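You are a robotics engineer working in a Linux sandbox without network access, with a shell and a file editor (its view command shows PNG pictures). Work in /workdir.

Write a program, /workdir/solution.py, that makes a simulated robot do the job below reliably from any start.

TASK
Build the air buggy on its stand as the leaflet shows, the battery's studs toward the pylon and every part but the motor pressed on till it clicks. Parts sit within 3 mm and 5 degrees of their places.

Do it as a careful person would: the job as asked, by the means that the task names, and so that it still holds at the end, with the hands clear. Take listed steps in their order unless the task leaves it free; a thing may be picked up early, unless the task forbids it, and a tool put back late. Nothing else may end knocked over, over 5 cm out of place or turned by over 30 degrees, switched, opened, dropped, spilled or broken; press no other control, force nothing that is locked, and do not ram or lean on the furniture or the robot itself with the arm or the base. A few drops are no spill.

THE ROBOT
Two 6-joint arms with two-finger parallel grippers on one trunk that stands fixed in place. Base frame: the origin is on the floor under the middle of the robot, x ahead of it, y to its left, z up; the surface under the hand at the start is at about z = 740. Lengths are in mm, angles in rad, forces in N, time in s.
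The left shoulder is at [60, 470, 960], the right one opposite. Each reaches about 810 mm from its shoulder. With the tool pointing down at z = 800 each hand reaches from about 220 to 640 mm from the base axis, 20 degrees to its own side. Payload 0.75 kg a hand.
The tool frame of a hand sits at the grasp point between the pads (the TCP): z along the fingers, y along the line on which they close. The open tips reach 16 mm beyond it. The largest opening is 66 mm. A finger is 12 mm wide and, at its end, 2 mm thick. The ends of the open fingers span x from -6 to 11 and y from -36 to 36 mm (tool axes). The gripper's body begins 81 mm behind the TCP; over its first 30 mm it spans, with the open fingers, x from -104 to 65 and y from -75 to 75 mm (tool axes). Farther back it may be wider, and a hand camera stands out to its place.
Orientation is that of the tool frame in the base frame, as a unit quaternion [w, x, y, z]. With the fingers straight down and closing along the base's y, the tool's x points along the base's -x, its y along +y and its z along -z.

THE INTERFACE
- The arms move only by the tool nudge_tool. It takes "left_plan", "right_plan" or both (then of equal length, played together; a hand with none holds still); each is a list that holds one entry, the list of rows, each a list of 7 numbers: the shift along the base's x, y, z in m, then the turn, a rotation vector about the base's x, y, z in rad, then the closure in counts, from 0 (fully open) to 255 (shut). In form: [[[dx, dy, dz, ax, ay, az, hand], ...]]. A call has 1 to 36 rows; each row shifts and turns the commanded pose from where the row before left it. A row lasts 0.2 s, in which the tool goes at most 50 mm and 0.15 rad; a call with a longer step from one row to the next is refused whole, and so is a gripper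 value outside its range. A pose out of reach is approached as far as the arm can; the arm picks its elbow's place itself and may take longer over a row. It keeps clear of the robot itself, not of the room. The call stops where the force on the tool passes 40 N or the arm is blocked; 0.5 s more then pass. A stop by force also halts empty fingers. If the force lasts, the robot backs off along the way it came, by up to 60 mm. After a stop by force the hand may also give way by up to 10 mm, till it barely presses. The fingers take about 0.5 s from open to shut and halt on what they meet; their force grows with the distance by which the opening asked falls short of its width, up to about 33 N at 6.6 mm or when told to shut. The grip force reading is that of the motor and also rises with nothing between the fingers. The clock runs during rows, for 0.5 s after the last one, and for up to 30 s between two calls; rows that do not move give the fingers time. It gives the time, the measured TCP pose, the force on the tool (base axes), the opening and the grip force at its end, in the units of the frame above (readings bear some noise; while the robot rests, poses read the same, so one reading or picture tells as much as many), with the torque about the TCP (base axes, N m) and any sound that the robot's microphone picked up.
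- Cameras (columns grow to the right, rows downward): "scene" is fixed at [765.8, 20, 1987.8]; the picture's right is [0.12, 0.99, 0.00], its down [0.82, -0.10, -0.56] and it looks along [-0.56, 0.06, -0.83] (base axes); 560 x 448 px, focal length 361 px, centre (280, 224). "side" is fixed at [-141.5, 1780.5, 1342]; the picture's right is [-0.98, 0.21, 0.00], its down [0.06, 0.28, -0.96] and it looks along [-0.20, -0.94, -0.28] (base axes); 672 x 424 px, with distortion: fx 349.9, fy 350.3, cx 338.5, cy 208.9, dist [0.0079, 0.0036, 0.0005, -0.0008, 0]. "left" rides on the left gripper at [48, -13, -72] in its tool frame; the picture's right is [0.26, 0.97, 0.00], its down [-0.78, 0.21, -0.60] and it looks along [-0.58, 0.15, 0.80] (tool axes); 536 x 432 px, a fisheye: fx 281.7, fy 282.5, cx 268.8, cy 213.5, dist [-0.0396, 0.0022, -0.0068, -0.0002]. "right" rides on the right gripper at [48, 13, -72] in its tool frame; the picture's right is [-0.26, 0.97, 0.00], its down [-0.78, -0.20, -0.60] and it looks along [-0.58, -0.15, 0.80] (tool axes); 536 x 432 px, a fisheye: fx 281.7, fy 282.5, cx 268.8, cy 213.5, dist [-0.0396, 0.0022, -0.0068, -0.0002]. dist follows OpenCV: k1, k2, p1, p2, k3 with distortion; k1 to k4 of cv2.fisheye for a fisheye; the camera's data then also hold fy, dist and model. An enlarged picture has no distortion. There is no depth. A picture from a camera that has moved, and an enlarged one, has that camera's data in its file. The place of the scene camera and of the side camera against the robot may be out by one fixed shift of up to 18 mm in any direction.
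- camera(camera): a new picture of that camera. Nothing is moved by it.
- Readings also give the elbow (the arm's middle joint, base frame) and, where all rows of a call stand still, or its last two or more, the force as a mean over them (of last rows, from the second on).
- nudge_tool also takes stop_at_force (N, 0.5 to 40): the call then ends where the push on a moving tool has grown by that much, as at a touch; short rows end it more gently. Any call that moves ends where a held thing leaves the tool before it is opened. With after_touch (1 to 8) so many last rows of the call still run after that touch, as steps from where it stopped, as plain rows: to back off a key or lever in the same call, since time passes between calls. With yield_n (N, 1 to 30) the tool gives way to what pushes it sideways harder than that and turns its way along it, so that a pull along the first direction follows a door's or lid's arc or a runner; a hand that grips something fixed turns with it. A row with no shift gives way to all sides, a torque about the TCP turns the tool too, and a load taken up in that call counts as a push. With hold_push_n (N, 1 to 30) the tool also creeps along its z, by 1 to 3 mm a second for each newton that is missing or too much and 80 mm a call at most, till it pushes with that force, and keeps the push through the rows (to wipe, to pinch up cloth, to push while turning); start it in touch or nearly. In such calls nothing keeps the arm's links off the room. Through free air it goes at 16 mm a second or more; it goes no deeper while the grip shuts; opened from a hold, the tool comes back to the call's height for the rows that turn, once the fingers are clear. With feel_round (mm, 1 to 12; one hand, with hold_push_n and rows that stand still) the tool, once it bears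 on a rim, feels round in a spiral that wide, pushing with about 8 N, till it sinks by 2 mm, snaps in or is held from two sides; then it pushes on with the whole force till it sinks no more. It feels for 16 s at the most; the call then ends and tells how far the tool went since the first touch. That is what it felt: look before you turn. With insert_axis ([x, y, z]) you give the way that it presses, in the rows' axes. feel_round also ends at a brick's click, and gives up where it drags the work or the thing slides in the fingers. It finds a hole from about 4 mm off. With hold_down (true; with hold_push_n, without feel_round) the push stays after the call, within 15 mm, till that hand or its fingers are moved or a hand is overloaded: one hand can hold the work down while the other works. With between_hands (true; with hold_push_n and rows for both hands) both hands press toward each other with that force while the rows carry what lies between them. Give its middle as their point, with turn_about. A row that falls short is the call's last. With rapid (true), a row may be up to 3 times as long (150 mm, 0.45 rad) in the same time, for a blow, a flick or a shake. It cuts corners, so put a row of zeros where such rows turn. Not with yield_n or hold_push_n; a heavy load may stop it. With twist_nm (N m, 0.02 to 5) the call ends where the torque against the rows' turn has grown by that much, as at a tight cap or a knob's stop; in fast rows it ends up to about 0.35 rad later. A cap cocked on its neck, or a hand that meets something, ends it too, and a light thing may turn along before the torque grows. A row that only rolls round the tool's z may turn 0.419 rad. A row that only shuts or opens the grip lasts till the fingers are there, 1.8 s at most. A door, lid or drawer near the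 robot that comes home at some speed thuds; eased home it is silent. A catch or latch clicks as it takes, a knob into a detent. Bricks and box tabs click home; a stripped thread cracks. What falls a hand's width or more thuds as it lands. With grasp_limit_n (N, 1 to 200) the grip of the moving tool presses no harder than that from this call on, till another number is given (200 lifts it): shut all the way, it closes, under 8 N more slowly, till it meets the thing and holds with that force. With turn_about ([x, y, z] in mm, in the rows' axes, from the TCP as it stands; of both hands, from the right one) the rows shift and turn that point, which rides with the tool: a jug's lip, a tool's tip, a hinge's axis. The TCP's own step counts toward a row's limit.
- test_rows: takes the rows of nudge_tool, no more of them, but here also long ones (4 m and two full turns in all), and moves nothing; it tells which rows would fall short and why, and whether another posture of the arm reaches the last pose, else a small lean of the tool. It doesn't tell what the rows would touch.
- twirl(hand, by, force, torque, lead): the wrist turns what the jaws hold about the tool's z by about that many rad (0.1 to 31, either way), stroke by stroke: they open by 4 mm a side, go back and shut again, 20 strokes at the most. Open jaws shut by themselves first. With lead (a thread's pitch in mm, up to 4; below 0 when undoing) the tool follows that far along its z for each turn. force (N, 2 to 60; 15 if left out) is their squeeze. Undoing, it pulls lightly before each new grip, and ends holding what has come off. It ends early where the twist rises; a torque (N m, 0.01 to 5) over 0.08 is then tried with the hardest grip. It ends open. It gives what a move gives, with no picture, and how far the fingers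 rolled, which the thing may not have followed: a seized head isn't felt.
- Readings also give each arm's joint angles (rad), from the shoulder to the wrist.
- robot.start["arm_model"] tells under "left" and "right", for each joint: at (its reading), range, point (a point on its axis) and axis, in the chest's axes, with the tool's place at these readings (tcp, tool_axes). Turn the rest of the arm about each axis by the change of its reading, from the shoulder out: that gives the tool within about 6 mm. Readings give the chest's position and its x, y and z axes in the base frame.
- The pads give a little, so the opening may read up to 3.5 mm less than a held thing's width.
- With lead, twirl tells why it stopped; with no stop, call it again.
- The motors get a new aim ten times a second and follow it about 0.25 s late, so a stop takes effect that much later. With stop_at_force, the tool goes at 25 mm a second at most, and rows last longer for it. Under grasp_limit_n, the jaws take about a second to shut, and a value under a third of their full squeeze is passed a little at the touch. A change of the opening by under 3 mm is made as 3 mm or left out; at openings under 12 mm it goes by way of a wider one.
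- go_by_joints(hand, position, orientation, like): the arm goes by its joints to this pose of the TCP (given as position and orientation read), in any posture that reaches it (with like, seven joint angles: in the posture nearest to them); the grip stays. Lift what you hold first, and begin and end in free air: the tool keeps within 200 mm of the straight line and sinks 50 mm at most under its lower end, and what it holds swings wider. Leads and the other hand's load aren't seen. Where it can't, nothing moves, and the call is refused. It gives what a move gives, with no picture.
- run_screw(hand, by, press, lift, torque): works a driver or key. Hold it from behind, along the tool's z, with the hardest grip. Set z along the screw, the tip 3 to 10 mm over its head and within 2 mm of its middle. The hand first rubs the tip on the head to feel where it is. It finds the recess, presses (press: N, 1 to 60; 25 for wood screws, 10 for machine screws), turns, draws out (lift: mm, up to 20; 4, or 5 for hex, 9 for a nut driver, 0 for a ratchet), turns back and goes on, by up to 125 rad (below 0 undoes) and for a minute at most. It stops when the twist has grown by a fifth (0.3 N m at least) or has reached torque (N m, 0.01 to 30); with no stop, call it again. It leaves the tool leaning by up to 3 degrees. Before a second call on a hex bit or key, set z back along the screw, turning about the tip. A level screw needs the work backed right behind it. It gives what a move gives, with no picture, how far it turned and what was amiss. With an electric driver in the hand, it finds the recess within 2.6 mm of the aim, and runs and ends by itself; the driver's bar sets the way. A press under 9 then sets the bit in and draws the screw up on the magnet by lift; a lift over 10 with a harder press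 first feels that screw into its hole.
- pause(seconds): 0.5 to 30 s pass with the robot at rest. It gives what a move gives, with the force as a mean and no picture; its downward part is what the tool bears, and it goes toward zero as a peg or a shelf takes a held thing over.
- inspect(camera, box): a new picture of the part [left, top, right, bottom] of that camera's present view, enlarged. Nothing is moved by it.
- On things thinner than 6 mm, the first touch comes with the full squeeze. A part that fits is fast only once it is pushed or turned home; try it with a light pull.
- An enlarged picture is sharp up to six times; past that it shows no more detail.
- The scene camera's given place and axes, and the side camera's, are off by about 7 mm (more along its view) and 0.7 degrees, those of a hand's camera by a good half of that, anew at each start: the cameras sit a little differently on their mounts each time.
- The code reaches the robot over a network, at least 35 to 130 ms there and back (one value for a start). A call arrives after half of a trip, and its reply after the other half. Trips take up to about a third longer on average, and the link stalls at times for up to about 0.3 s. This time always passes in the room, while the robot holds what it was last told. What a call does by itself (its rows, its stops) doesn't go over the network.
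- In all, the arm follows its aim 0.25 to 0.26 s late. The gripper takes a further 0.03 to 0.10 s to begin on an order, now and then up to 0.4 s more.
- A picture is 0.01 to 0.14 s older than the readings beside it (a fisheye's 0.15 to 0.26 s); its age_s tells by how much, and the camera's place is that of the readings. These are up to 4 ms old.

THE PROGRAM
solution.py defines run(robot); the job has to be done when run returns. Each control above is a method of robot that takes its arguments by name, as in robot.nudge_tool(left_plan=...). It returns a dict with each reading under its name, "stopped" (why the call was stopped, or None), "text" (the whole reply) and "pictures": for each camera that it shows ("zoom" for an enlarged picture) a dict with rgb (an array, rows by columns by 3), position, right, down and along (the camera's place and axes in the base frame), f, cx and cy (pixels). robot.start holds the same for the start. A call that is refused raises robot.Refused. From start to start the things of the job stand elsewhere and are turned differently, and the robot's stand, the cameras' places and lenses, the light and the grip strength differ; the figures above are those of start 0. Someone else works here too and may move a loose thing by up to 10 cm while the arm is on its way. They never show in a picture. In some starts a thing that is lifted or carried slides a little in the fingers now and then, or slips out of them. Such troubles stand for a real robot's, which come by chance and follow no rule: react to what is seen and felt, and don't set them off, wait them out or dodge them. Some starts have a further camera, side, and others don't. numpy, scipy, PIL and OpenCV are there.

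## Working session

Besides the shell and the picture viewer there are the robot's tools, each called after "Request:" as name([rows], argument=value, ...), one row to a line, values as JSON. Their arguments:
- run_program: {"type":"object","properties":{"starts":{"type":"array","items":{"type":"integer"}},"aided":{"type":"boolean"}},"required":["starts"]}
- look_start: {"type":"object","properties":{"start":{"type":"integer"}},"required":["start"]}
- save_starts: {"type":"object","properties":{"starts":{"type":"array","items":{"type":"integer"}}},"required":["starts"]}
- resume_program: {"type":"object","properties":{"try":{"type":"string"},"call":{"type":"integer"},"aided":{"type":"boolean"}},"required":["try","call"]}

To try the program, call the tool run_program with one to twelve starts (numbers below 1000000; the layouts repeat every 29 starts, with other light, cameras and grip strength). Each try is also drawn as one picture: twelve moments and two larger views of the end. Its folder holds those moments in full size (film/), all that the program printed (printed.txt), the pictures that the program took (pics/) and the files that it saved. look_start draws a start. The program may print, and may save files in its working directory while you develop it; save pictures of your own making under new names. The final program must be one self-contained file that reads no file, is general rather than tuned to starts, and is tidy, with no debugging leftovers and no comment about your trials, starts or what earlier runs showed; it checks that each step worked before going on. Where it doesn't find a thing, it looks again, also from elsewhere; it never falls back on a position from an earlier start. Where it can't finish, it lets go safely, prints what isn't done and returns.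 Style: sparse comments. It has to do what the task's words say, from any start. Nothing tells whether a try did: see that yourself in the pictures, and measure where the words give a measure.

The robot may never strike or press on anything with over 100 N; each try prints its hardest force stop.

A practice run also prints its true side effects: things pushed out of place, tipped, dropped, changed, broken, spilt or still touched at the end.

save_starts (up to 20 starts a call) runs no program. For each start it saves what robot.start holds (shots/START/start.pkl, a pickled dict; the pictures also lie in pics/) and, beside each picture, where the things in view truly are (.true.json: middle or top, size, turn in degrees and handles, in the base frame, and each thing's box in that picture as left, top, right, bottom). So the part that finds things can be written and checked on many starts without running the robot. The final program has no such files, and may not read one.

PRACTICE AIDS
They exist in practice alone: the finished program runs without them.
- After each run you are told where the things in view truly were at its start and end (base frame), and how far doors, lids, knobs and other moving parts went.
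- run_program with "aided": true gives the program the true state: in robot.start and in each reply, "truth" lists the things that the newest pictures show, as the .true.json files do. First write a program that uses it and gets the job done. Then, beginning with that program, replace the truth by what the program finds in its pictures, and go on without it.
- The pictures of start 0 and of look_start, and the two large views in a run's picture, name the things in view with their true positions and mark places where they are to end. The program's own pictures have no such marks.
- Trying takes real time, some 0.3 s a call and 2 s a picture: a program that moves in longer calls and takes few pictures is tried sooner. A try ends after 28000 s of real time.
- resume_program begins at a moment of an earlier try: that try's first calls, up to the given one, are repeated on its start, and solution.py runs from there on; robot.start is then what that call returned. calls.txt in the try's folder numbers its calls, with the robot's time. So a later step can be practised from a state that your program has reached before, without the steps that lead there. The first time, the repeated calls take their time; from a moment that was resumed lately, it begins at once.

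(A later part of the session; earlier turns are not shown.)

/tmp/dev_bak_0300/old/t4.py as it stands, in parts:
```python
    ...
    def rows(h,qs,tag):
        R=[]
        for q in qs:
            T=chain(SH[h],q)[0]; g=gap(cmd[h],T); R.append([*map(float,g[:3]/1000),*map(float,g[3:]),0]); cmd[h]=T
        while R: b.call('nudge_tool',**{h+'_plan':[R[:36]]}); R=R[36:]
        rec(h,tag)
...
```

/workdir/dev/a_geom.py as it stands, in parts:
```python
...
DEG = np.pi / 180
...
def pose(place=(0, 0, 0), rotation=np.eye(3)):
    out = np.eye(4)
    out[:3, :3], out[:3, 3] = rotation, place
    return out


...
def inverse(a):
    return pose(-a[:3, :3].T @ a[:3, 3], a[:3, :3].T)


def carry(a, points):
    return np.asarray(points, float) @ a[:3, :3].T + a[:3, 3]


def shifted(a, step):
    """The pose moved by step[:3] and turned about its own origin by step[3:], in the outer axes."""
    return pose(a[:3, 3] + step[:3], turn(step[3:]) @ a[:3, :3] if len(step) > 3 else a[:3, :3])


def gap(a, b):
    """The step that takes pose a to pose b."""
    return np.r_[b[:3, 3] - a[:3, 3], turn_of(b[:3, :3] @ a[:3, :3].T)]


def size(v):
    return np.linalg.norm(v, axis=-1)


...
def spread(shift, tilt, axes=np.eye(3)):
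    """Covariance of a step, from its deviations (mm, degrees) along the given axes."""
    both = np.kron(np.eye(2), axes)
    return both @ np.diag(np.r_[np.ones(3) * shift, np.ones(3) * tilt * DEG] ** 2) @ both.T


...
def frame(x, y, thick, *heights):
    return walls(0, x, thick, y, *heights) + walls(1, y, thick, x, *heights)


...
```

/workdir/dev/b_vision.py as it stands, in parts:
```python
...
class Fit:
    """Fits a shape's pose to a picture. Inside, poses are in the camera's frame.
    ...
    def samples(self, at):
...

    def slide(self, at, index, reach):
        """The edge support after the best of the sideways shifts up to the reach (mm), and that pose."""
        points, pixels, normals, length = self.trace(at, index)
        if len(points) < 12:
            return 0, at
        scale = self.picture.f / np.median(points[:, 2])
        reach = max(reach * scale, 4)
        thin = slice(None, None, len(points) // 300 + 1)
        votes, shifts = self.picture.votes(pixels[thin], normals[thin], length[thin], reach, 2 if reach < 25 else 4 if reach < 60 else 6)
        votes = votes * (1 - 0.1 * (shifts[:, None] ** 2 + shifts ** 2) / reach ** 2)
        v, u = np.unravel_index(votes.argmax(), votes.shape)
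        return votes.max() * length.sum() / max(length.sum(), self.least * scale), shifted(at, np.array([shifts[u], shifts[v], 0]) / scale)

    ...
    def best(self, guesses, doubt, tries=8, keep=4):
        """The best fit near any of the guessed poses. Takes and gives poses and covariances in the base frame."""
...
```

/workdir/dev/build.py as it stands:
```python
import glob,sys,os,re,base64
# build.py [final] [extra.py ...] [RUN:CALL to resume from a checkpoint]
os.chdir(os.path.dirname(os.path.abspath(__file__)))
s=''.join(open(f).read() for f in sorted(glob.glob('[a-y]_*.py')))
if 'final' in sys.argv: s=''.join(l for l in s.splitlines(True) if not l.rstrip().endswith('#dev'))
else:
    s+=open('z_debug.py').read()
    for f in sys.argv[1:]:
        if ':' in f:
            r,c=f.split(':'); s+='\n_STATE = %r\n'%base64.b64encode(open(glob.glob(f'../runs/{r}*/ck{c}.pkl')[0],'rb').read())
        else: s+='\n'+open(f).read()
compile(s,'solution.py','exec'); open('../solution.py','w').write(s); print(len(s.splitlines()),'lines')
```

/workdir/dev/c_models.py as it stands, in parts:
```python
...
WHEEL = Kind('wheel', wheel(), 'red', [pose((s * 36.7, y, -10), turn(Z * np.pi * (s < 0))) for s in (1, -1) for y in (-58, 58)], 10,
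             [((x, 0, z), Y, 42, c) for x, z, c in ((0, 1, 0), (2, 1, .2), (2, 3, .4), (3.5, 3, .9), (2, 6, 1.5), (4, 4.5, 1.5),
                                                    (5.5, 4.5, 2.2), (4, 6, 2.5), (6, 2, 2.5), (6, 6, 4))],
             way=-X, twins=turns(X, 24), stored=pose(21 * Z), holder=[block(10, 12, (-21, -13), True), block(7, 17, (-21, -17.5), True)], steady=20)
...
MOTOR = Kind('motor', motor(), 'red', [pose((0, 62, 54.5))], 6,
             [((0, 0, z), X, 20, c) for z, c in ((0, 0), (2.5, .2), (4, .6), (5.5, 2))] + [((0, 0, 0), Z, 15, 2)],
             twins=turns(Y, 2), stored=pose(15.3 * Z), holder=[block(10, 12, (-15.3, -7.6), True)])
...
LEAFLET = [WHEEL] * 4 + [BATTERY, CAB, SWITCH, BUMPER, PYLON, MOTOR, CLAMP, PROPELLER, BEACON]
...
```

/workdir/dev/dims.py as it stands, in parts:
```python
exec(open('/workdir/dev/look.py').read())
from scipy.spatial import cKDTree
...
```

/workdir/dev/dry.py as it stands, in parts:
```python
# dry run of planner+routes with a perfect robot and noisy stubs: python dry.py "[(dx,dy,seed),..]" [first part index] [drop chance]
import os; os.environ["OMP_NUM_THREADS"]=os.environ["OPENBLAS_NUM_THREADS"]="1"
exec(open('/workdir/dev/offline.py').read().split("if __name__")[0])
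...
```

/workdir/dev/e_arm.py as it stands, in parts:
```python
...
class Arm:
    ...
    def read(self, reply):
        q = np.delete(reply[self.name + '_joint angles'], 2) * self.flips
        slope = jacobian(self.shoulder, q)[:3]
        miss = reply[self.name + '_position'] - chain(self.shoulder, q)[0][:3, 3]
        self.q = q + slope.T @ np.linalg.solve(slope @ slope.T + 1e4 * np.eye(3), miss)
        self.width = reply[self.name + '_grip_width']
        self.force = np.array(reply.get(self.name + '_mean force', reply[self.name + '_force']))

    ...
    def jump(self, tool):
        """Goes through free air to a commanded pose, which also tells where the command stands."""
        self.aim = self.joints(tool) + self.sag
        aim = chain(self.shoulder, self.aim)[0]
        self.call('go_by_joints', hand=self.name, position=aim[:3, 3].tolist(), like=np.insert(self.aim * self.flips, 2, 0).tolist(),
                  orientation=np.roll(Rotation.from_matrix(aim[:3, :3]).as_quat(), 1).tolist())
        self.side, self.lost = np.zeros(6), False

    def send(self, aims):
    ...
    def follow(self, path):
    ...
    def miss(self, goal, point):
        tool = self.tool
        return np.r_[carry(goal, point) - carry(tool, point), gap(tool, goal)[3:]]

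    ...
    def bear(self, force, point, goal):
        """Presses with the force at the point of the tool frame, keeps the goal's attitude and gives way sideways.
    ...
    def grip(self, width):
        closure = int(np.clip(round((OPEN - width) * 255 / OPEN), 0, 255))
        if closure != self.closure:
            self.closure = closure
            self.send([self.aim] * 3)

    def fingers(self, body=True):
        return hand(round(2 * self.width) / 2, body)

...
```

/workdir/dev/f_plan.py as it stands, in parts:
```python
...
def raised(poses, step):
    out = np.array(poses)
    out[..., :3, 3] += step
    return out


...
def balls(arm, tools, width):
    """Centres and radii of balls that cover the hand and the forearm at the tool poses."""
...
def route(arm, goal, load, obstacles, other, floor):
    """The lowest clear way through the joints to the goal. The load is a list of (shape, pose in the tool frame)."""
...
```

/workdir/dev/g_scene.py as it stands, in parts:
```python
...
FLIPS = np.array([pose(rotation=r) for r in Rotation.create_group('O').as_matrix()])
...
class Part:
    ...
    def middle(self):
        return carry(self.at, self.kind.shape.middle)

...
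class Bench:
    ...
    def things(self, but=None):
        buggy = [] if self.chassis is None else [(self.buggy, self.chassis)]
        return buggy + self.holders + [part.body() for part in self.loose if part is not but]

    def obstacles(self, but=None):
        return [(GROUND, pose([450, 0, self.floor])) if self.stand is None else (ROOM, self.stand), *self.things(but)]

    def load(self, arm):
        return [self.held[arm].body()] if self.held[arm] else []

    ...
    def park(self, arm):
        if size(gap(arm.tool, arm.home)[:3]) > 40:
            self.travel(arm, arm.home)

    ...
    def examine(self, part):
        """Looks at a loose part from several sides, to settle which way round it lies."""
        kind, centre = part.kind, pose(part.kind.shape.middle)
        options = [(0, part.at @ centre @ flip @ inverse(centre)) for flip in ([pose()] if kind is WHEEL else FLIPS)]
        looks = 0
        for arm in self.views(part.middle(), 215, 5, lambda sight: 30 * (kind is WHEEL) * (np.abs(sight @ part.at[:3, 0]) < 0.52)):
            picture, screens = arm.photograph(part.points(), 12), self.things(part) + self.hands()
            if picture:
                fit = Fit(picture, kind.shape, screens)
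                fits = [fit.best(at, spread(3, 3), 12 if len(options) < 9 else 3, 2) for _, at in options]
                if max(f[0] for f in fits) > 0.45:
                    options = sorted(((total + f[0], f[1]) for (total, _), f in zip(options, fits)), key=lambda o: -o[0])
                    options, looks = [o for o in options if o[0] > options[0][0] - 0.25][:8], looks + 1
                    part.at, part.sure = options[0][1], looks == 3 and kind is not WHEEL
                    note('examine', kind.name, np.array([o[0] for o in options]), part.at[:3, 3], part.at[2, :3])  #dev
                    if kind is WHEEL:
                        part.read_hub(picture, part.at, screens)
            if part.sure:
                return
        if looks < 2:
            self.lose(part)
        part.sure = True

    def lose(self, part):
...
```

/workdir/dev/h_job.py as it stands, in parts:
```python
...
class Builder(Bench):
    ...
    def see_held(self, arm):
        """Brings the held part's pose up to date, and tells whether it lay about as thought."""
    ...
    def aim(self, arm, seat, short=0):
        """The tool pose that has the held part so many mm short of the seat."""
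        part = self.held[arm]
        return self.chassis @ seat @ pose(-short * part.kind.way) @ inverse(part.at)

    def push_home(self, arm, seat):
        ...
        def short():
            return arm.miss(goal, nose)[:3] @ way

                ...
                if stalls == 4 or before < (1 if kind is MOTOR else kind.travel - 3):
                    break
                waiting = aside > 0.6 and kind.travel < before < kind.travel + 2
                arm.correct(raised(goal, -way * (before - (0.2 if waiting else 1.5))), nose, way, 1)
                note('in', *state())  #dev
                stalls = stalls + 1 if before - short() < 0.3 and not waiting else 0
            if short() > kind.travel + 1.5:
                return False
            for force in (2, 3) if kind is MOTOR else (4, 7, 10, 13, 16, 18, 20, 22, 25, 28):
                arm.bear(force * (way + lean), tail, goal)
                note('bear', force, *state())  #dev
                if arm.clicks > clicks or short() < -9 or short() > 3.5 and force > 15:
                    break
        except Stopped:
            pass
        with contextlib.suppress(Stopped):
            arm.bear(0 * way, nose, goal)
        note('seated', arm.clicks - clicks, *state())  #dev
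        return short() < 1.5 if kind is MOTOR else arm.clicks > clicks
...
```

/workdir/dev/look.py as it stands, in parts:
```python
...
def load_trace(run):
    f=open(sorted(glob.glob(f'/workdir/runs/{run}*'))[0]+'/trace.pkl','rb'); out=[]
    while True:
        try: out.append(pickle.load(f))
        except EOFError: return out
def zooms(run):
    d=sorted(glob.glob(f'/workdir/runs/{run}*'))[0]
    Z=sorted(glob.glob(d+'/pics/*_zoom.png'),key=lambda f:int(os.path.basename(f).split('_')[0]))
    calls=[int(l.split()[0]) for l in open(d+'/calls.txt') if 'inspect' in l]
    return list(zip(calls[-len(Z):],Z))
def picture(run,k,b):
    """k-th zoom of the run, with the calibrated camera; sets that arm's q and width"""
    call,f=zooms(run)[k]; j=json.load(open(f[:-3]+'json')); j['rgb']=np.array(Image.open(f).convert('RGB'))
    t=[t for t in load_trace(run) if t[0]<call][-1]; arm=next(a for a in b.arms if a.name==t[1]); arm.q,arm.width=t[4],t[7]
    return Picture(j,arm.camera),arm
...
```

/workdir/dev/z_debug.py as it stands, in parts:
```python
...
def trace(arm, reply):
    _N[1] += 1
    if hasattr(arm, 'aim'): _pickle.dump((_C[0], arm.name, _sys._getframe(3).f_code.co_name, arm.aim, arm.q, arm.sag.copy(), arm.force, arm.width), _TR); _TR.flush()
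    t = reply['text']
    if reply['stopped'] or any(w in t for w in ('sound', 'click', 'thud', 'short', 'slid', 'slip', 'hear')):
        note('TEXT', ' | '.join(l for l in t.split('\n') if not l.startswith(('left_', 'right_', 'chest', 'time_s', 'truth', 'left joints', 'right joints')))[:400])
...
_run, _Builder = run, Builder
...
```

View /workdir/runs/032_start17/film.png

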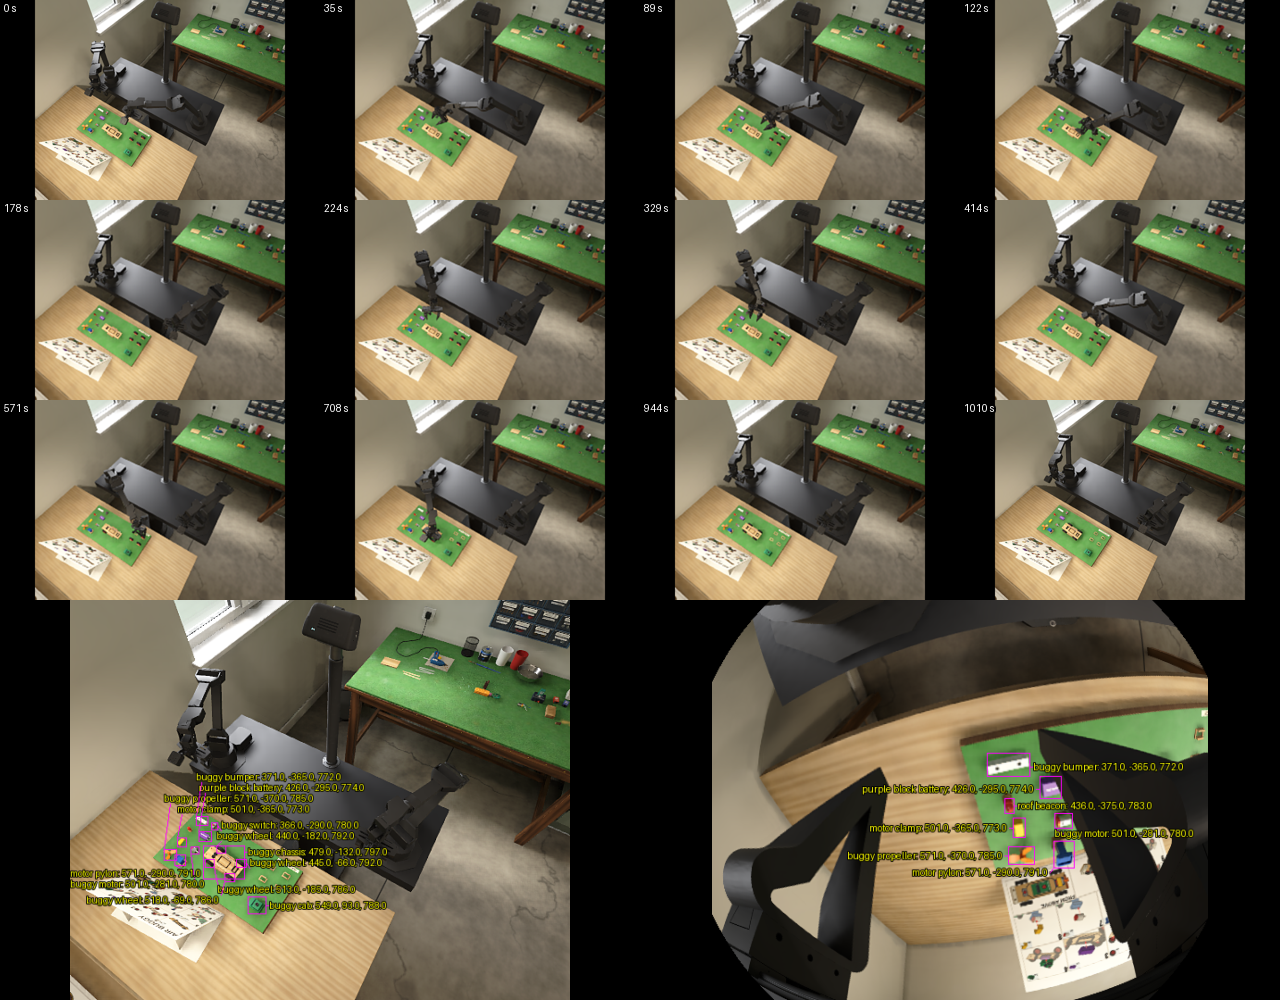

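```bash
cd /workdir
cat > /tmp/h.py <<'E'
import glob,re,sys,numpy as np
for f in sorted(glob.glob('/workdir/runs/03[1-9]*/log.txt')) if len(sys.argv)<2 else sorted(glob.glob(f'/workdir/runs/{sys.argv[1]}*/log.txt')):
    kind='';out=[]
    for l in open(f):
        if 'CHECKPOINT' in l: kind=l.split()[-1]
        if '] bear' in l: F=l.split('bear')[1].split()[0]
        if '] seated' in l and kind in('wheel','propeller'):
            v=np.array(re.findall(r'\[([-\d. e+]+)\]',l.split('seated')[1])[0].split(),float)
            out.append(f'{kind[0]}{F}:{v[1] if kind=="wheel" else v[0]:.1f},{-v[2]:+.1f}')
    print(f.split('/')[-2],*out)
E
python /tmp/h.py; ./lg 032_start17 '\] (chain|hub|try|height|shut|plan|left|right|down)' 130 | awk -F'[[ ]' '$2>=418 && $2<=433'; ./lg 032_start8 | grep -E 'examine|TROUB|detour|try' | cut -c1-110 | awk '{print}' | head -50
```

```text
031_start1 w18:-1.1,+0.8 w18:-1.3,+1.6 w16:0.8,+1.1 w16:0.8,+3.6 p10:0.2,+0.3
031_start10 w18:-1.0,+0.9 w16:-0.8,+1.4 w18:1.0,+0.6 w18:0.8,+2.5 p10:0.6,-0.3
031_start13 w18:0.0,+0.9 w16:-1.1,+0.9 w16:-0.9,+2.2 w16:0.4,+2.2 p10:0.6,-0.5
031_start14 w20:-0.3,+0.8 w18:-1.1,+1.5
031_start17 w20:0.4,+1.5 w20:1.6,+3.4 w18:-0.3,+0.2
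031_start2
031_start20 w20:-0.7,+0.6 w16:-1.7,+1.9 w18:-0.3,+0.3 w20:1.9,+5.8 p10:0.4,-0.3
031_start3 w18:-0.1,+1.0 w18:-2.0,+0.7 w18:1.2,+0.6 w18:0.1,+0.9 p10:-0.6,-0.3
031_start5 w18:0.4,+1.8 w22:2.4,+2.3 w16:-0.5,+1.9
031_start6 w16:-0.2,+1.4 w18:-0.6,-0.3 w18:0.0,+4.3
031_start7 w16:-1.0,+1.1 w16:-1.4,-0.3 w16:0.3,-0.6 w13:1.6,-0.5 w18:0.1,+2.1 p13:0.3,+0.8
031_start8 w18:0.2,+0.7 w18:0.9,+6.0
032_start17 w20:0.4,+2.5 w16:1.1,+3.9 w18:0.0,-0.3 w20:-1.3,+8.8
032_start8 w18:1.4,+3.7 w28:1.6,+1.7 w25:1.5,+1.1 w20:-0.2,+4.2 w20:-1.7,+0.8 p10:1.2,+0.3
[418 p135 559s] in 12.42 [0.02 -0.78 -1.05] [-0.01 0.51 0.1] [0.3 2.8 -0.8]
[419 p135 560s] in 11.26 [-0.02 0.97 -0.32] [-0.27 -0.22 0.17] [-3.3 -7.4 0.8]
[420 p135 561s] in 10.12 [-0.02 0.8 -1.79] [-0.09 0.1 -0.07] [-3.3 -3.8 0.1]
[421 p135 563s] in 9.92 [-0.01 0.33 0.2] [-0.06 0.07 -0.09] [-4.6 -7.3 0.8]
[422 p135 564s] in 9.62 [-0. 0.12 0.21] [-0.08 0.08 -0.2] [-2. -2.6 1.3]
[423 p135 565s] in 8.67 [0.01 -0.61 -0.02] [-0.21 0.18 -0.23] [-5.6 -7.5 -0.3]
[424 p135 567s] in 7.29 [0.01 -0.58 -0.34] [-0.15 0.26 -0.23] [-5.2 -7.1 0.3]
[425 p135 568s] in 6.32 [0.01 -0.44 -0.41] [-0.01 0.26 0.08] [-5.4 -7.6 1.9]
[426 p135 570s] bear 4 5.21 [0. -0.21 -0.55] [-0.09 0.28 0.09] [-8. -4.3 0.9]
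[427 p135 571s] bear 7 0.40 [-0.02 0.99 -1.81] [-0.62 0.49 0.45] [-2. 5.5 0.2]
[428 p135 573s] bear 10 -0.98 [-0.01 0.39 -3.42] [-0.76 0.4 0.33] [-12. -3.1 -1.2]
[429 p135 575s] bear 13 -1.52 [0. -0.22 -5.15] [-1.02 0.02 0.67] [-16. -1.7 -0.5]
[430 p135 577s] bear 16 -3.24 [0.04 -1.68 -7.89] [-1.31 -0.13 1.19] [-20.3 -2.7 -1.2]
[431 p135 579s] bear 18 -3.53 [0.04 -2.13 -8.43] [-1.42 -0.52 1.38] [-21. -4.4 -0.7]
[432 p135 582s] TEXT heard: snap
[432 p135 582s] bear 20 -4.63 [0.04 -2.05 -8.63] [-1.58 -0.48 1.85] [-20.7 -3.4 0.2]
[433 p135 585s] seated 1 -3.87 [0.03 -1.31 -8.8] [-1.02 0.05 1.89] [3.1 6.2 -0.3]
[127 p25 126s] try wheel 0 24 0.77 [498.98 124.01 786.87] [-0. -0. 1.]
[127 p28 126s] try switch 0 24 0.29 [490.59 121.85 776.72] [0. -0.01 1.]
[127 p31 126s] try motor 0 24 0.29 [497.37 127.68 792.73] [0.14 -0.27 0.95]
[127 p34 127s] try beacon 0 24 0.16 [492.56 131.75 775.94] [0.01 -0.01 1.]
[129 p36 128s] try wheel 0 24 0.77 [437.03 124.5 786.89] [0. 0. 1.]
[129 p39 128s] try switch 0 24 0.30 [431.06 123.59 779.47] [0.01 0.16 0.99]
[129 p42 128s] try motor 0 24 0.26 [441.24 132.82 780.6] [0.01 0.02 1.]
[129 p45 129s] try beacon 0 24 0.16 [425.36 115.24 776.77] [0. 0.01 1.]
[131 p47 130s] try wheel 0 24 0.82 [498.38 47.94 786.41] [-0. -0.01 1.]
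[131 p50 130s] try switch 0 24 0.31 [491.94 51.52 774.07] [-0.07 0.24 0.97]
[131 p53 131s] try motor 0 24 0.27 [490.97 51.64 780.79] [-0.07 -0.01 1.]
[131 p56 131s] try beacon 0 24 0.23 [492.72 54.15 778.05] [-0.19 0.2 0.96]
[133 p58 132s] try wheel 0 24 0.79 [436.38 48.92 786.98] [-0. -0.01 1.]
[133 p61 132s] try switch 0 24 0.21 [441.45 45.31 777.06] [0. -0.01 1.]
[133 p64 133s] try motor 0 24 0.31 [434.44 53.08 784.78] [-0.02 0.16 0.99]
[133 p67 133s] try beacon 0 24 0.24 [440.13 61.18 777.93] [0.01 -0.12 0.99]
[135 p69 135s] try cab 0 24 0.89 [602.48 85.71 765.01] [0. -0. 1.]
[137 p72 136s] try bumper 0 24 0.51 [389.8 101.49 765.15] [0.06 -0.06 1.]
[148 p74 146s] try battery 0 24 0.84 [475.27 -298.21 764.92] [0. -0. 1.]
[150 p76 147s] try switch 0 24 0.92 [414.96 -292.89 777.35] [0. 0. 1.]
[150 p79 147s] try motor 0 24 0.33 [416.28 -293.06 779.3] [0.03 -0.01 1.]
[150 p82 147s] try beacon 0 24 0.20 [419.21 -292.43 776.83] [0.01 0.02 1.]
[152 p85 149s] try motor 0 24 0.14 [482.36 -379.77 780.54] [0.01 -0.01 1.]
[152 p87 149s] try beacon 0 24 0.79 [484.25 -378.2 776.9] [0.02 -0.01 1.]
[154 p89 150s] try motor 0 24 0.82 [551.78 -288.64 780.09] [-0.01 -0. 1.]
[156 p91 151s] try bumper 0 24 0.89 [420.26 -368.09 765.37] [0.01 -0. 1.]
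[158 p93 153s] try pylon 0 24 0.69 [620.64 -294.39 765.97] [0. 0. 1.]
[160 p95 154s] try clamp 0 24 0.81 [549.66 -368.86 766.41] [0.01 -0. 1.]
[162 p97 155s] try propeller 0 24 0.83 [619.2 -369.53 778.44] [-0. 1. 0.]
[167 p98 160s] examine wheel [0.78] [498.72 124.04 786.66] [-0. -0.01 1.]
[171 p99 162s] examine wheel [0.71] [437.08 124.45 786.37] [0. 0.02 1.]
[175 p100 165s] examine wheel [0.85] [498.7 48.06 786.49] [-0. -0.01 1.]
[179 p101 167s] examine wheel [0.86] [436.58 48.32 786.77] [-0. -0.01 1.]
[205 p103 196s] detour right 5 [(10.124884047809113), (4.599993713738454)]
[322 p115 368s] TROUBLE the wheel did not go home
[396 p123 467s] detour left 6 [(12.911873139573325), (5.181701240442573)]
[494 p136 594s] detour left 8 [15.0, (13.506211841824701)]
[538 p140 651s] detour left 4 [15.0, 15.0]
[545 p164 659s] examine battery [0.78 0.75 0.72 0.71 0.57] [475.68 -302.03 781.84] [0.01 -0.01 -1.]
[549 p169 662s] examine battery [1.62 1.61 1.51 1.51] [475.45 -298.47 781.72] [0. -0. -1.]
[553 p173 666s] examine battery [2.51 2.51 2.38 2.35] [476.03 -298.97 765.51] [0. 0. 1.]
```

```bash
cd /workdir; ./lg 032_start8 '\] (chain|hub|try|height|shut|plan|left|right|down)' 130 | awk -F'[[ ]' '$2>=280 && $2<=365' | cut -d' ' -f1,4-
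```

```text
[292 steady left 40.00 [-0.01 1.81 -0.1 0.16 0. 0.06] [-2.1 4.7 23.8]
[294 buggy 0.78 [0.49 -0.43 0.07 0.26 0.35 1.09]
[296 part wheel 0.75 [0.02 0. -0. 0.04 -0.07 0.01]
[297 in 13.15 [0.03 -2.25 0.52] [-0.08 -0.04 -0.05] [4.6 3.7 -1.4]
[298 in 11.48 [0.02 -0.95 0.5] [0.06 -0.24 -0.02] [7.1 5.3 -0.7]
[299 in 11.38 [0.01 -0.76 0.51] [0. -0.32 -0.03] [7.3 4.6 -1.9]
[300 in 10.72 [0. 0.07 0.73] [-0.01 -0.03 -0.27] [7.9 5.1 -0.9]
[301 in 10.66 [0. 0.23 0.74] [0.01 0.01 0.01] [7.9 4.6 -2.2]
[302 in 10.34 [-0. 0.53 0.74] [0.03 -0.03 0.02] [7.8 4.1 -3.4]
[303 in 10.02 [-0. 0.71 0.56] [0.08 -0.04 0.] [7. 3.7 -1.3]
[304 in 9.66 [0. 0.19 0.38] [0.03 -0.05 0.06] [4.5 2.5 -2.6]
[305 in 7.48 [-0.01 1.07 0.54] [0.11 -0.31 0.26] [2.5 0.7 -1.5]
[306 in 7.43 [-0. 0.15 0.15] [0.26 -0.14 0.01] [6.6 4.2 -1.5]
[307 in 6.42 [-0. 0.31 -0.04] [0.18 -0.1 -0.02] [7.9 3.9 -2.2]
[308 bear 4 6.08 [-0. 0.05 -0.02] [0.11 0.01 -0.04] [5.5 0.4 -2.5]
[309 bear 7 6.02 [-0. 0.07 -0.02] [0.39 0.16 -0.29] [9.1 1. -1.]
[310 bear 10 5.46 [-0.01 0.51 -0.19] [0.48 0.27 -0.44] [13. 1. -1.1]
[311 bear 13 4.81 [-0.01 0.95 -0.39] [0.83 0.37 -0.71] [16.3 0.7 -0.4]
[312 bear 16 1.60 [-0.01 0.92 -0.13] [1.16 -0.06 -0.82] [10.8 -3.5 1.]
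[313 bear 18 -1.32 [-0.01 0.8 -0.14] [1.14 -0.16 -0.22] [17.3 -1.3 0.8]
[314 bear 20 -1.94 [-0.01 1.07 0.1] [0.72 0.19 0.59] [22.5 0.6 -1.8]
[315 bear 22 -2.31 [-0.01 1.03 0.01] [0.51 0.29 1.17] [23.2 -1. -2.2]
[316 bear 25 -2.57 [-0.02 1.27 -0.24] [0.4 0.41 1.25] [28.9 2.1 -1.4]
[317 bear 28 -2.74 [-0.02 1.37 -0.23] [0.24 0.47 1.49] [30.5 3.4 -1.3]
[318 seated 0 -1.41 [-0.03 1.62 -1.72] [-0.11 0.29 1.02] [-2.7 -2.2 -2.1]
[322 TROUBLE the wheel did not go home
[327 do rM19
[332 buggy 0.77 [0.34 0.34 0.44 0.13 0.51 0.33]
[334 part wheel 0.79 [-0.01 -0. -0. 0.01 0.03 -0.07]
[343 steady left 40.00 [-0.7 1.42 -0.13 0.12 0.08 -0.25] [-4.7 7.8 24.3]
[345 buggy 0.77 [0.7 0.02 0.27 0.26 0.41 0.33]
[347 part wheel 0.77 [0.02 0. 0. -0.04 -0.12 0.03]
[348 in 14.15 [-0. -0.81 -0.35] [0.15 0.07 0.09] [3.5 2.5 0.6]
[349 in 12.80 [0. -0.08 0.01] [0.25 -0.28 0.33] [-1.9 -2. -1.4]
[350 in 12.00 [0.01 -0.62 0.74] [0.08 -0.36 -0.] [7.8 4.7 -1.1]
[351 in 11.63 [0.01 -0.49 0.66] [0.19 -0.18 0.03] [7.4 5.4 -2.4]
[352 in 11.14 [0.01 -0.11 0.68] [0.12 -0.12 -0.02] [8. 5.6 -1.6]
[353 in 11.03 [0. 0.09 0.46] [0.12 -0.13 -0.01] [6. 4.9 -2.7]
[354 in 10.77 [0. -0.31 0.28] [0.16 -0.08 0.04] [6.4 3.7 -2.2]
[355 in 8.64 [0. -0.4 0.07] [0.23 -0.25 0.03] [7.9 5. -1.8]
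[356 in 7.41 [-0. 0.08 -0.11] [0.13 -0.26 -0.14] [8.5 4.9 -2.4]
[357 in 5.82 [-0. 0.58 -0.49] [0.16 -0.34 -0.2] [7.3 4.8 -2.8]
[358 bear 4 4.15 [-0. 0.35 -0.18] [0.08 -0.16 -0.11] [8.6 3.1 -2.2]
[359 bear 7 2.15 [-0. 0.21 -0.14] [0.3 -0.06 -0.27] [9.4 1.3 -0.8]
[360 bear 10 -0.21 [-0. -0.26 -0.04] [0.38 -0.18 -0.28] [10.8 -0.4 -1.2]
[361 bear 13 -0.82 [-0. 0.37 -0.31] [0.38 0.09 0.04] [14.3 -0.7 -2.1]
[362 bear 16 -1.77 [0. 1.24 -0.1] [0.59 0.18 0.15] [17.6 0.1 -2.7]
[363 bear 18 -1.99 [0. 1.24 -0.16] [0.39 0.44 0.22] [23.3 0.9 -3.2]
[364 bear 20 -2.17 [-0. 1.32 -0.26] [0.36 0.52 0.34] [25.2 1.1 -3.3]
[365 bear 22 -2.34 [-0. 1.38 -0.34] [0.29 0.63 0.5] [26.9 2.3 -2.9]
```

```bash
cd /workdir; cat sheet.py; ./lg 032_start8 | awk -F'[[ ]' '$2>=270 && $2<=347' | grep -E 'part|buggy|chain|do |plan' | cut -c1-120
```

```text
import sys,glob
from PIL import Image
# sheet.py run cols size idx...   (idx: n or a-b, or a file name)
d=sorted(glob.glob(f'/workdir/runs/{sys.argv[1]}*'))[0]; cols=int(sys.argv[2]); sz=int(sys.argv[3]); F=[]
for a in sys.argv[4:]:
    if a[0].isdigit() and '.' not in a:
        lo,hi=(a.split('-')*2)[:2]; F+=[f'{d}/f{i:03d}.jpg' for i in range(int(lo),int(hi)+1)]
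    else: F+=sorted(glob.glob(f'{d}/{a}'))
ims=[Image.open(f).convert('RGB') for f in F if glob.glob(f)]; ims=[i.resize((sz,int(sz*i.height/i.width)),Image.LANCZOS) for i in ims]; h=max(i.height for i in ims)
M=Image.new('RGB',(sz*cols,h*((len(ims)+cols-1)//cols)))
for k,i in enumerate(ims): M.paste(i,((k%cols)*sz,(k//cols)*h))
M.save('/workdir/pics/a.png')
[273 p111 298s] part wheel 0.87 [0.29 0.29 1.75 0.96 -0.08 -0.23]
[273 p111 298s] chain [('right', (35.0), (41.5), ([569., -187., 788.]))] 9
[273 p111 298s] plan wheel 5.94
[273 p111 298s] do rM20
[276 p112 302s] buggy 0.77 [0.26 -0.22 0.26 0.15 0.36 1.08]
[278 p113 304s] part wheel 0.79 [0.02 0.01 0.02 -0.01 -0.08 0.04]
[294 p114 326s] buggy 0.78 [0.49 -0.43 0.07 0.26 0.35 1.09]
[296 p115 328s] part wheel 0.75 [0.02 0. -0. 0.04 -0.07 0.01]
[327 p115 373s] chain [('right', (18.0), (41.5), ([569., -187., 787.]))] 9
[327 p115 373s] plan wheel 9.93
[327 p115 373s] do rM19
[332 p116 380s] buggy 0.77 [0.34 0.34 0.44 0.13 0.51 0.33]
[334 p117 381s] part wheel 0.79 [-0.01 -0. -0. 0.01 0.03 -0.07]
[345 p118 397s] buggy 0.77 [0.7 0.02 0.27 0.26 0.41 0.33]
[347 p119 400s] part wheel 0.77 [0.02 0. 0. -0.04 -0.12 0.03]
```

```bash
cd /workdir; python sheet.py 032_start8 4 330 113 114 117 118
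```

```text
(no output)
```

View /workdir/pics/a.png

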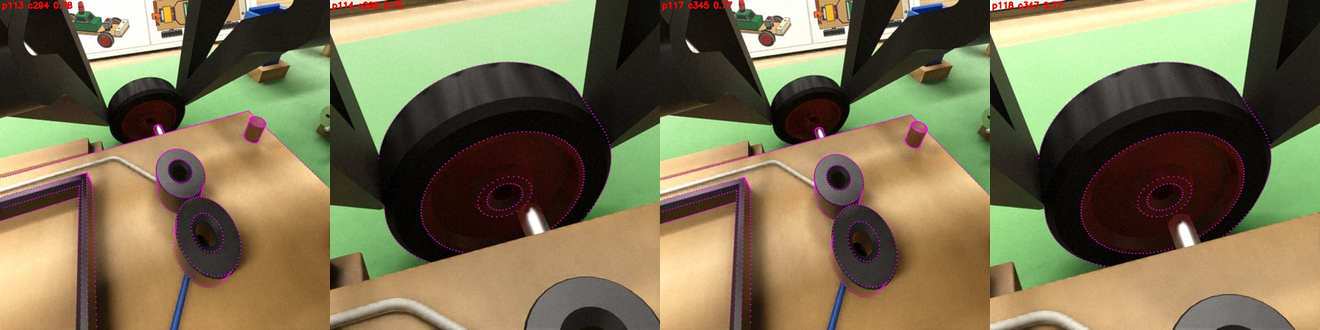

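```bash
cd /workdir; cat > /tmp/t9.py <<'E'
import os; os.environ["OMP_NUM_THREADS"]=os.environ["OPENBLAS_NUM_THREADS"]="1"
exec(open('/workdir/dev/look.py').read())
import re
def note(*a): pass
from collections import defaultdict
R=defaultdict(list)
for run in sys.argv[1:]:
    d=glob.glob(f'/workdir/runs/{run}')[0]; ck=sorted(int(f.split('ck')[-1][:-4]) for f in glob.glob(d+'/ck*.pkl'))[0]
    b=load(f'{run}/:{ck}'.replace('/:',':')); ZZ=[c for c,_ in zooms(run)]
    for l in open(d+'/log.txt'):
        m=re.match(r'\[(\d+) .*\] (found|examine) (\w+)',l)
        if not m or m[3]=='wheel': continue
        parts=[p for p in b.loose if p.kind.name==m[3]]
        if not parts or (m[2]=='found' and int(m[1])>ck): continue
        part=parts[0]; kind=part.kind
        pic,arm=picture(run,ZZ.index(int(m[1])),b); centre=pose(kind.shape.middle)
        fit=Fit(pic,kind.shape,b.things(part)+[(arm.fingers(False),arm.tool)]); rows=[]
        for flip in FLIPS:
            s,at,_=fit.best(part.at@centre@flip@inverse(centre),spread(3,3),3,2)
            a=inverse(pic.camera)@at; L=fit.trace(a,fit.samples(a))[3].sum()*size(a[:3,3])/pic.f
            right=min(size(gap(part.at@t,at)[3:]) for t in kind.twins)<.3
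            rows.append((s,L,right,*flip[:3,:3][[1,2]].ravel()))
        R[kind.name].append(np.array(rows))
pickle.dump(dict(R),open('/tmp/flips_%s.pkl'%sys.argv[1],'wb'))
E
(python /tmp/t9.py 032_start17 031_start3 031_start7 031_start10 & python /tmp/t9.py 032_start8 031_start13 031_start20 031_start14; wait) 2>&1 | tail -5
cat > /tmp/t10.py <<'E'
import pickle,glob,numpy as np
np.set_printoptions(precision=2,suppress=True,linewidth=200)
R={}
for f in glob.glob('/tmp/flips_*.pkl'):
    for k,v in pickle.load(open(f,'rb')).items(): R.setdefault(k,[]).extend(v)
for k,v in R.items():
    print(k,len(v))
    for c in (None,.3,.45,.6):
        out=[]
        for r in v:
            e=r[:,0] if c is None else (r[:,0]-c)*r[:,1]/r[r[:,2]>0,1].mean()
            out.append(e[r[:,2]>0].max()-e[r[:,2]==0].max())
        print('  ',c,np.sort(out)[:8])
E
python /tmp/t10.py; python sheet.py 032_start17 4 320 141 165 169 95
```

```text
cab 8
   None [0.34 0.37 0.41 0.43 0.44 0.44 0.46 0.47]
   0.3 [0.41 0.42 0.44 0.44 0.44 0.46 0.47 0.48]
   0.45 [0.35 0.36 0.36 0.4  0.42 0.43 0.46 0.46]
   0.6 [0.26 0.28 0.29 0.31 0.33 0.35 0.39 0.39]
battery 14
   None [-0.08 -0.08 -0.06 -0.02 -0.02  0.02  0.02  0.02]
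   0.3 [0.01 0.02 0.03 0.04 0.04 0.04 0.04 0.05]
   0.45 [-0.01  0.01  0.03  0.04  0.04  0.05  0.05  0.06]
   0.6 [-0.02 -0.02 -0.01  0.04  0.04  0.05  0.06  0.06]
switch 8
   None [0.21 0.22 0.3  0.3  0.3  0.31 0.31 0.32]
   0.3 [0.32 0.33 0.4  0.41 0.41 0.42 0.42 0.42]
   0.45 [0.27 0.28 0.35 0.36 0.36 0.37 0.37 0.37]
   0.6 [0.23 0.23 0.3  0.3  0.31 0.31 0.32 0.33]
beacon 8
   None [0.36 0.38 0.39 0.39 0.4  0.41 0.42 0.5 ]
   0.3 [0.38 0.4  0.4  0.4  0.42 0.42 0.43 0.5 ]
   0.45 [0.36 0.38 0.38 0.38 0.4  0.4  0.41 0.48]
   0.6 [0.34 0.36 0.36 0.36 0.38 0.38 0.39 0.46]
motor 8
   None [0.2  0.22 0.23 0.24 0.24 0.3  0.32 0.33]
   0.3 [0.19 0.21 0.21 0.22 0.23 0.25 0.31 0.32]
   0.45 [0.2  0.21 0.23 0.24 0.24 0.27 0.32 0.33]
   0.6 [0.17 0.22 0.23 0.24 0.26 0.28 0.3  0.32]
bumper 8
   None [-0.02 -0.01  0.    0.    0.01  0.02  0.02  0.04]
   0.3 [0.07 0.1  0.11 0.11 0.13 0.13 0.14 0.14]
   0.45 [0.06 0.08 0.08 0.08 0.09 0.1  0.11 0.12]
   0.6 [0.04 0.05 0.05 0.06 0.06 0.07 0.08 0.09]
pylon 8
   None [0.22 0.31 0.34 0.34 0.35 0.37 0.4  0.49]
   0.3 [0.24 0.36 0.38 0.38 0.38 0.4  0.42 0.51]
   0.45 [0.19 0.29 0.3  0.3  0.33 0.33 0.4  0.44]
   0.6 [0.12 0.19 0.22 0.22 0.24 0.27 0.31 0.37]
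clamp 8
   None [0.31 0.32 0.32 0.33 0.34 0.35 0.38 0.38]
   0.3 [0.31 0.34 0.34 0.35 0.35 0.36 0.37 0.4 ]
   0.45 [0.31 0.32 0.32 0.33 0.34 0.35 0.38 0.39]
   0.6 [0.29 0.29 0.3  0.32 0.34 0.34 0.37 0.38]
propeller 8
   None [0.23 0.25 0.25 0.25 0.26 0.27 0.27 0.27]
   0.3 [0.21 0.23 0.23 0.24 0.24 0.24 0.25 0.25]
   0.45 [0.22 0.24 0.24 0.25 0.25 0.25 0.26 0.26]
   0.6 [0.23 0.25 0.25 0.25 0.26 0.26 0.27 0.27]
```

View /workdir/pics/a.png

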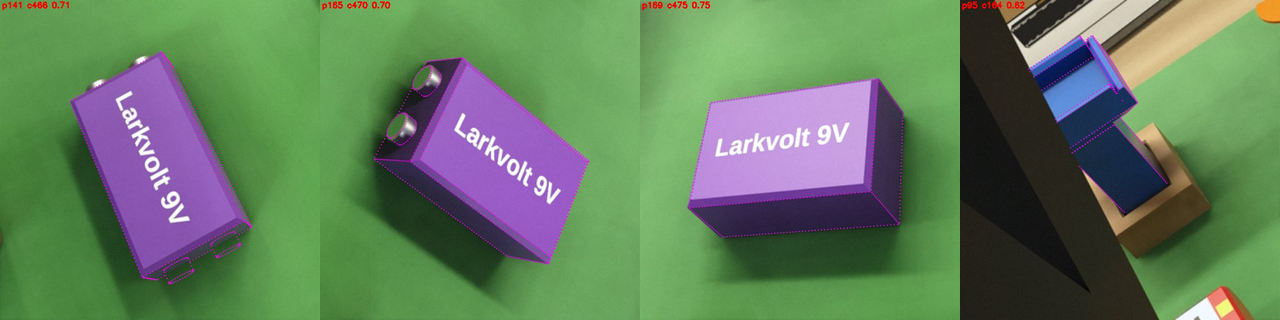

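```bash
cd /workdir; cat > dev/x_drop.txt <<'E'
_rng = np.random.default_rng(); _PENDING = {k: 1 for k in LEAFLET}; _PENDING[WHEEL] = 2
_mount, _fit = Builder.mount, Builder.fit
def _dmount(self, arm, place):
    kind = self.held[arm].kind
    if _PENDING[kind]:
        _PENDING[kind] -= 1
        self.park(arm.partner); other = arm.partner
        if arm.lost: arm.jump(arm.tool)
        goal = raised(self.aim(arm, inverse(self.chassis) @ place, kind.travel + 18), _rng.uniform(6, 30) * Z)
        path = route(arm, goal, self.load(arm), self.obstacles(), balls(other, other.tool, other.width), self.floor)
        arm.follow(path[:max(1, int(len(path) * _rng.uniform(0.15, 1.1)))])
        note('DROP', kind.name, carry(inverse(self.chassis) @ arm.tool, self.held[arm].middle()))
        arm.grip(arm.width + 10); arm.send([arm.aim] * 4); arm.grip(0); self.see_held(arm)
    _mount(self, arm, place)
Builder.mount = _Builder.mount = _dmount
E
./ed <<'E'
sub('b_vision.py',('''    def slide(self, at''','''    def length(self, at):
        """How many mm of edges show in this pose of the base frame."""
        at = inverse(self.picture.camera) @ at
        return self.trace(at, self.samples(at))[3].sum() * size(at[:3, 3]) / self.picture.f

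    def slide(self, at'''))
sub('g_scene.py',('''                    options = sorted(((total + f[0], f[1]) for (total, _), f in zip(options, fits)), key=lambda o: -o[0])
''','''                    options = sorted(((merit + (score - 0.33) * fit.length(at) / (10 * kind.shape.radius), at)
                                      for (merit, _), (score, at, _) in zip(options, fits)), key=lambda o: -o[0])
'''),
('''        options = [(0, part.at @ centre @ flip @ inverse(centre)) for flip in ([pose()] if kind is WHEEL else FLIPS)]
        looks = 0
''','''        poses = [part.at] if kind is WHEEL else part.at @ centre @ FLIPS @ inverse(centre)
        options, looks = [(0.06 * (at[2, :3] @ kind.stored[2, :3] > 0.9), at) for at in poses], 0
'''),
("looks == 3 and kind is not WHEEL","kind is not WHEEL and looks == 3"))
sub('h_job.py',('''                arm.bear(force * (way + lean), tail, goal)
''','''                if kind is WHEEL:
                    # A wheel's push is kept from lifting the chassis, and turns with it as far as the stand lets it.
                    down = np.clip(0.12 * force - 1.2 * arm.miss(goal, nose)[2], 0, 6)
                    yaw = 2 * DEG * np.sign(seat[0, 3] * seat[1, 3]) + gap(self.chassis, self.stand)[5]
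                    arm.bear(force * way - down * Z, tail, shifted(goal, np.r_[0, 0, 0, yaw * Z] * (short() < kind.travel - 2)))
                else:
                    arm.bear(force * (way + lean), tail, goal)
'''),
("for force in (2, 3) if kind is MOTOR else (4, 7, 10, 13, 16, 18, 20, 22, 25, 28):","for force in (2, 3) if kind is MOTOR else (4, 7, 10, 13, 16, 18, 20, 22, 25, 28):"))
E
python - <<'E'
import numpy as np
# torque sign check: seat (x,y), push = -sign(x) X
for x,y in ((37,-58),(37,58),(-37,-58),(-37,58)):
    print(x,y,np.sign(np.cross([x,y,0],[-np.sign(x),0,0])[2]),np.sign(x*y))
E
ls runs/032_start8/ck* runs/032_start17/ck* | tr '\n' ' '; cd dev; python build.py 032_start17:376; (timeout 1500 python dry.py "[(0,0,1),(50,-150,2),(0,50,5),(100,-150,3),(0,-150,4),(50,0,6)]" "(0,13)" 0.12 > /tmp/d1.txt 2>&1 &)
```

```text
1845 lines
37 -58 -1 -1
37 58 1 1
-37 -58 1 1
-37 58 -1 -1
runs/032_start17/ck168.pkl runs/032_start17/ck252.pkl runs/032_start17/ck311.pkl runs/032_start17/ck376.pkl runs/032_start17/ck462.pkl runs/032_start8/ck1021.pkl runs/032_start8/ck162.pkl runs/032_start8/ck249.pkl runs/032_start8/ck377.pkl runs/032_start8/ck442.pkl runs/032_start8/ck538.pkl runs/032_start8/ck608.pkl runs/032_start8/ck688.pkl runs/032_start8/ck731.pkl runs/032_start8/ck790.pkl runs/032_start8/ck842.pkl runs/032_start8/ck886.pkl runs/032_start8/ck934.pkl 1847 lines
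```

Request:
resume_program(try="032_start17", call=376)

```text
start 17: the program ran to its end; ended at 1784 s after 631 calls; force stops 0; side effects: none; picture: runs/033_start17/film.png
truly, at the start (base frame, mm): buggy motor middle [500.0, -280.0, 780.0], turned 0.0 degrees; buggy wheel middle [385.0, 127.0, 786.0], turned -90.0 degrees; buggy wheel middle [385.0, 51.0, 786.0], turned -90.0 degrees; buggy wheel middle [447.0, 127.0, 786.0], turned -90.0 degrees; buggy wheel middle [447.0, 51.0, 786.0], turned -90.0 degrees; motor pylon middle [570.0, -290.0, 791.0], turned -90.0 degrees; motor clamp middle [500.0, -365.0, 773.0], turned -90.0 degrees; buggy propeller middle [570.0, -370.0, 785.0], turned -90.0 degrees; purple block battery middle [425.0, -295.0, 774.0], turned -90.0 degrees; buggy cab middle [550.0, 90.0, 788.0], turned -90.0 degrees; roof beacon middle [435.0, -375.0, 783.0], turned -90.0 degrees; buggy switch middle [365.0, -290.0, 780.0], turned -90.0 degrees; buggy bumper middle [370.0, -365.0, 772.0], turned 0.0 degrees; buggy chassis middle [480.0, -131.0, 795.0], turned -90.0 degrees; air buggy board middle [475.0, -125.0, 768.0], turned -90.0 degrees; front right axle middle [448.0, -183.0, 787.0], turned to 0.0 degrees (shut 0.0, open 360.0)
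truly, at the end (base frame, mm): buggy motor middle [479.0, -60.0, 852.0], turned 0.0 degrees; buggy wheel middle [443.0, -184.0, 787.0], turned -90.0 degrees; buggy wheel middle [516.0, -184.0, 787.0], turned -90.0 degrees; buggy wheel middle [443.0, -68.0, 787.0], turned -90.0 degrees; buggy wheel middle [516.0, -68.0, 787.0], turned -90.0 degrees; motor pylon middle [480.0, -64.0, 824.0], turned -90.0 degrees; motor clamp middle [480.0, -64.0, 855.0], turned -90.0 degrees; buggy propeller middle [477.0, -42.0, 847.0], turned 180.0 degrees; purple block battery middle [480.0, -126.0, 806.0], turned -91.0 degrees; buggy cab middle [480.0, -126.0, 821.0], turned -90.0 degrees; roof beacon middle [480.0, -115.0, 851.0], turned -151.0 degrees; buggy switch middle [480.0, -180.0, 812.0], turned -90.0 degrees; buggy bumper middle [480.0, -215.0, 804.0], turned -90.0 degrees; front right axle middle [447.0, -184.0, 787.0], turned to -2.2 degrees (shut 0.0, open 360.0); buggy chassis middle [480.0, -132.0, 795.0], turned -90.0 degrees
truly, parts that move: front right axle turns from 0 (shut) to 360 (open) degrees: 0 at the start, -10.6 to 0 on the way, -2.2 at the end; rear right axle turns from 0 (shut) to 360 (open) degrees: -0 at the start, -7.3 to 1 on the way, -6.6 at the end; front left axle turns from 0 (shut) to 360 (open) degrees: 4.8 at the start, 4.3 to 4.8 on the way, 4.3 at the end; rear left axle turns from 0 (shut) to 360 (open) degrees: 0.8 at the start, 0.3 to 0.8 on the way, 0.3 at the end
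```

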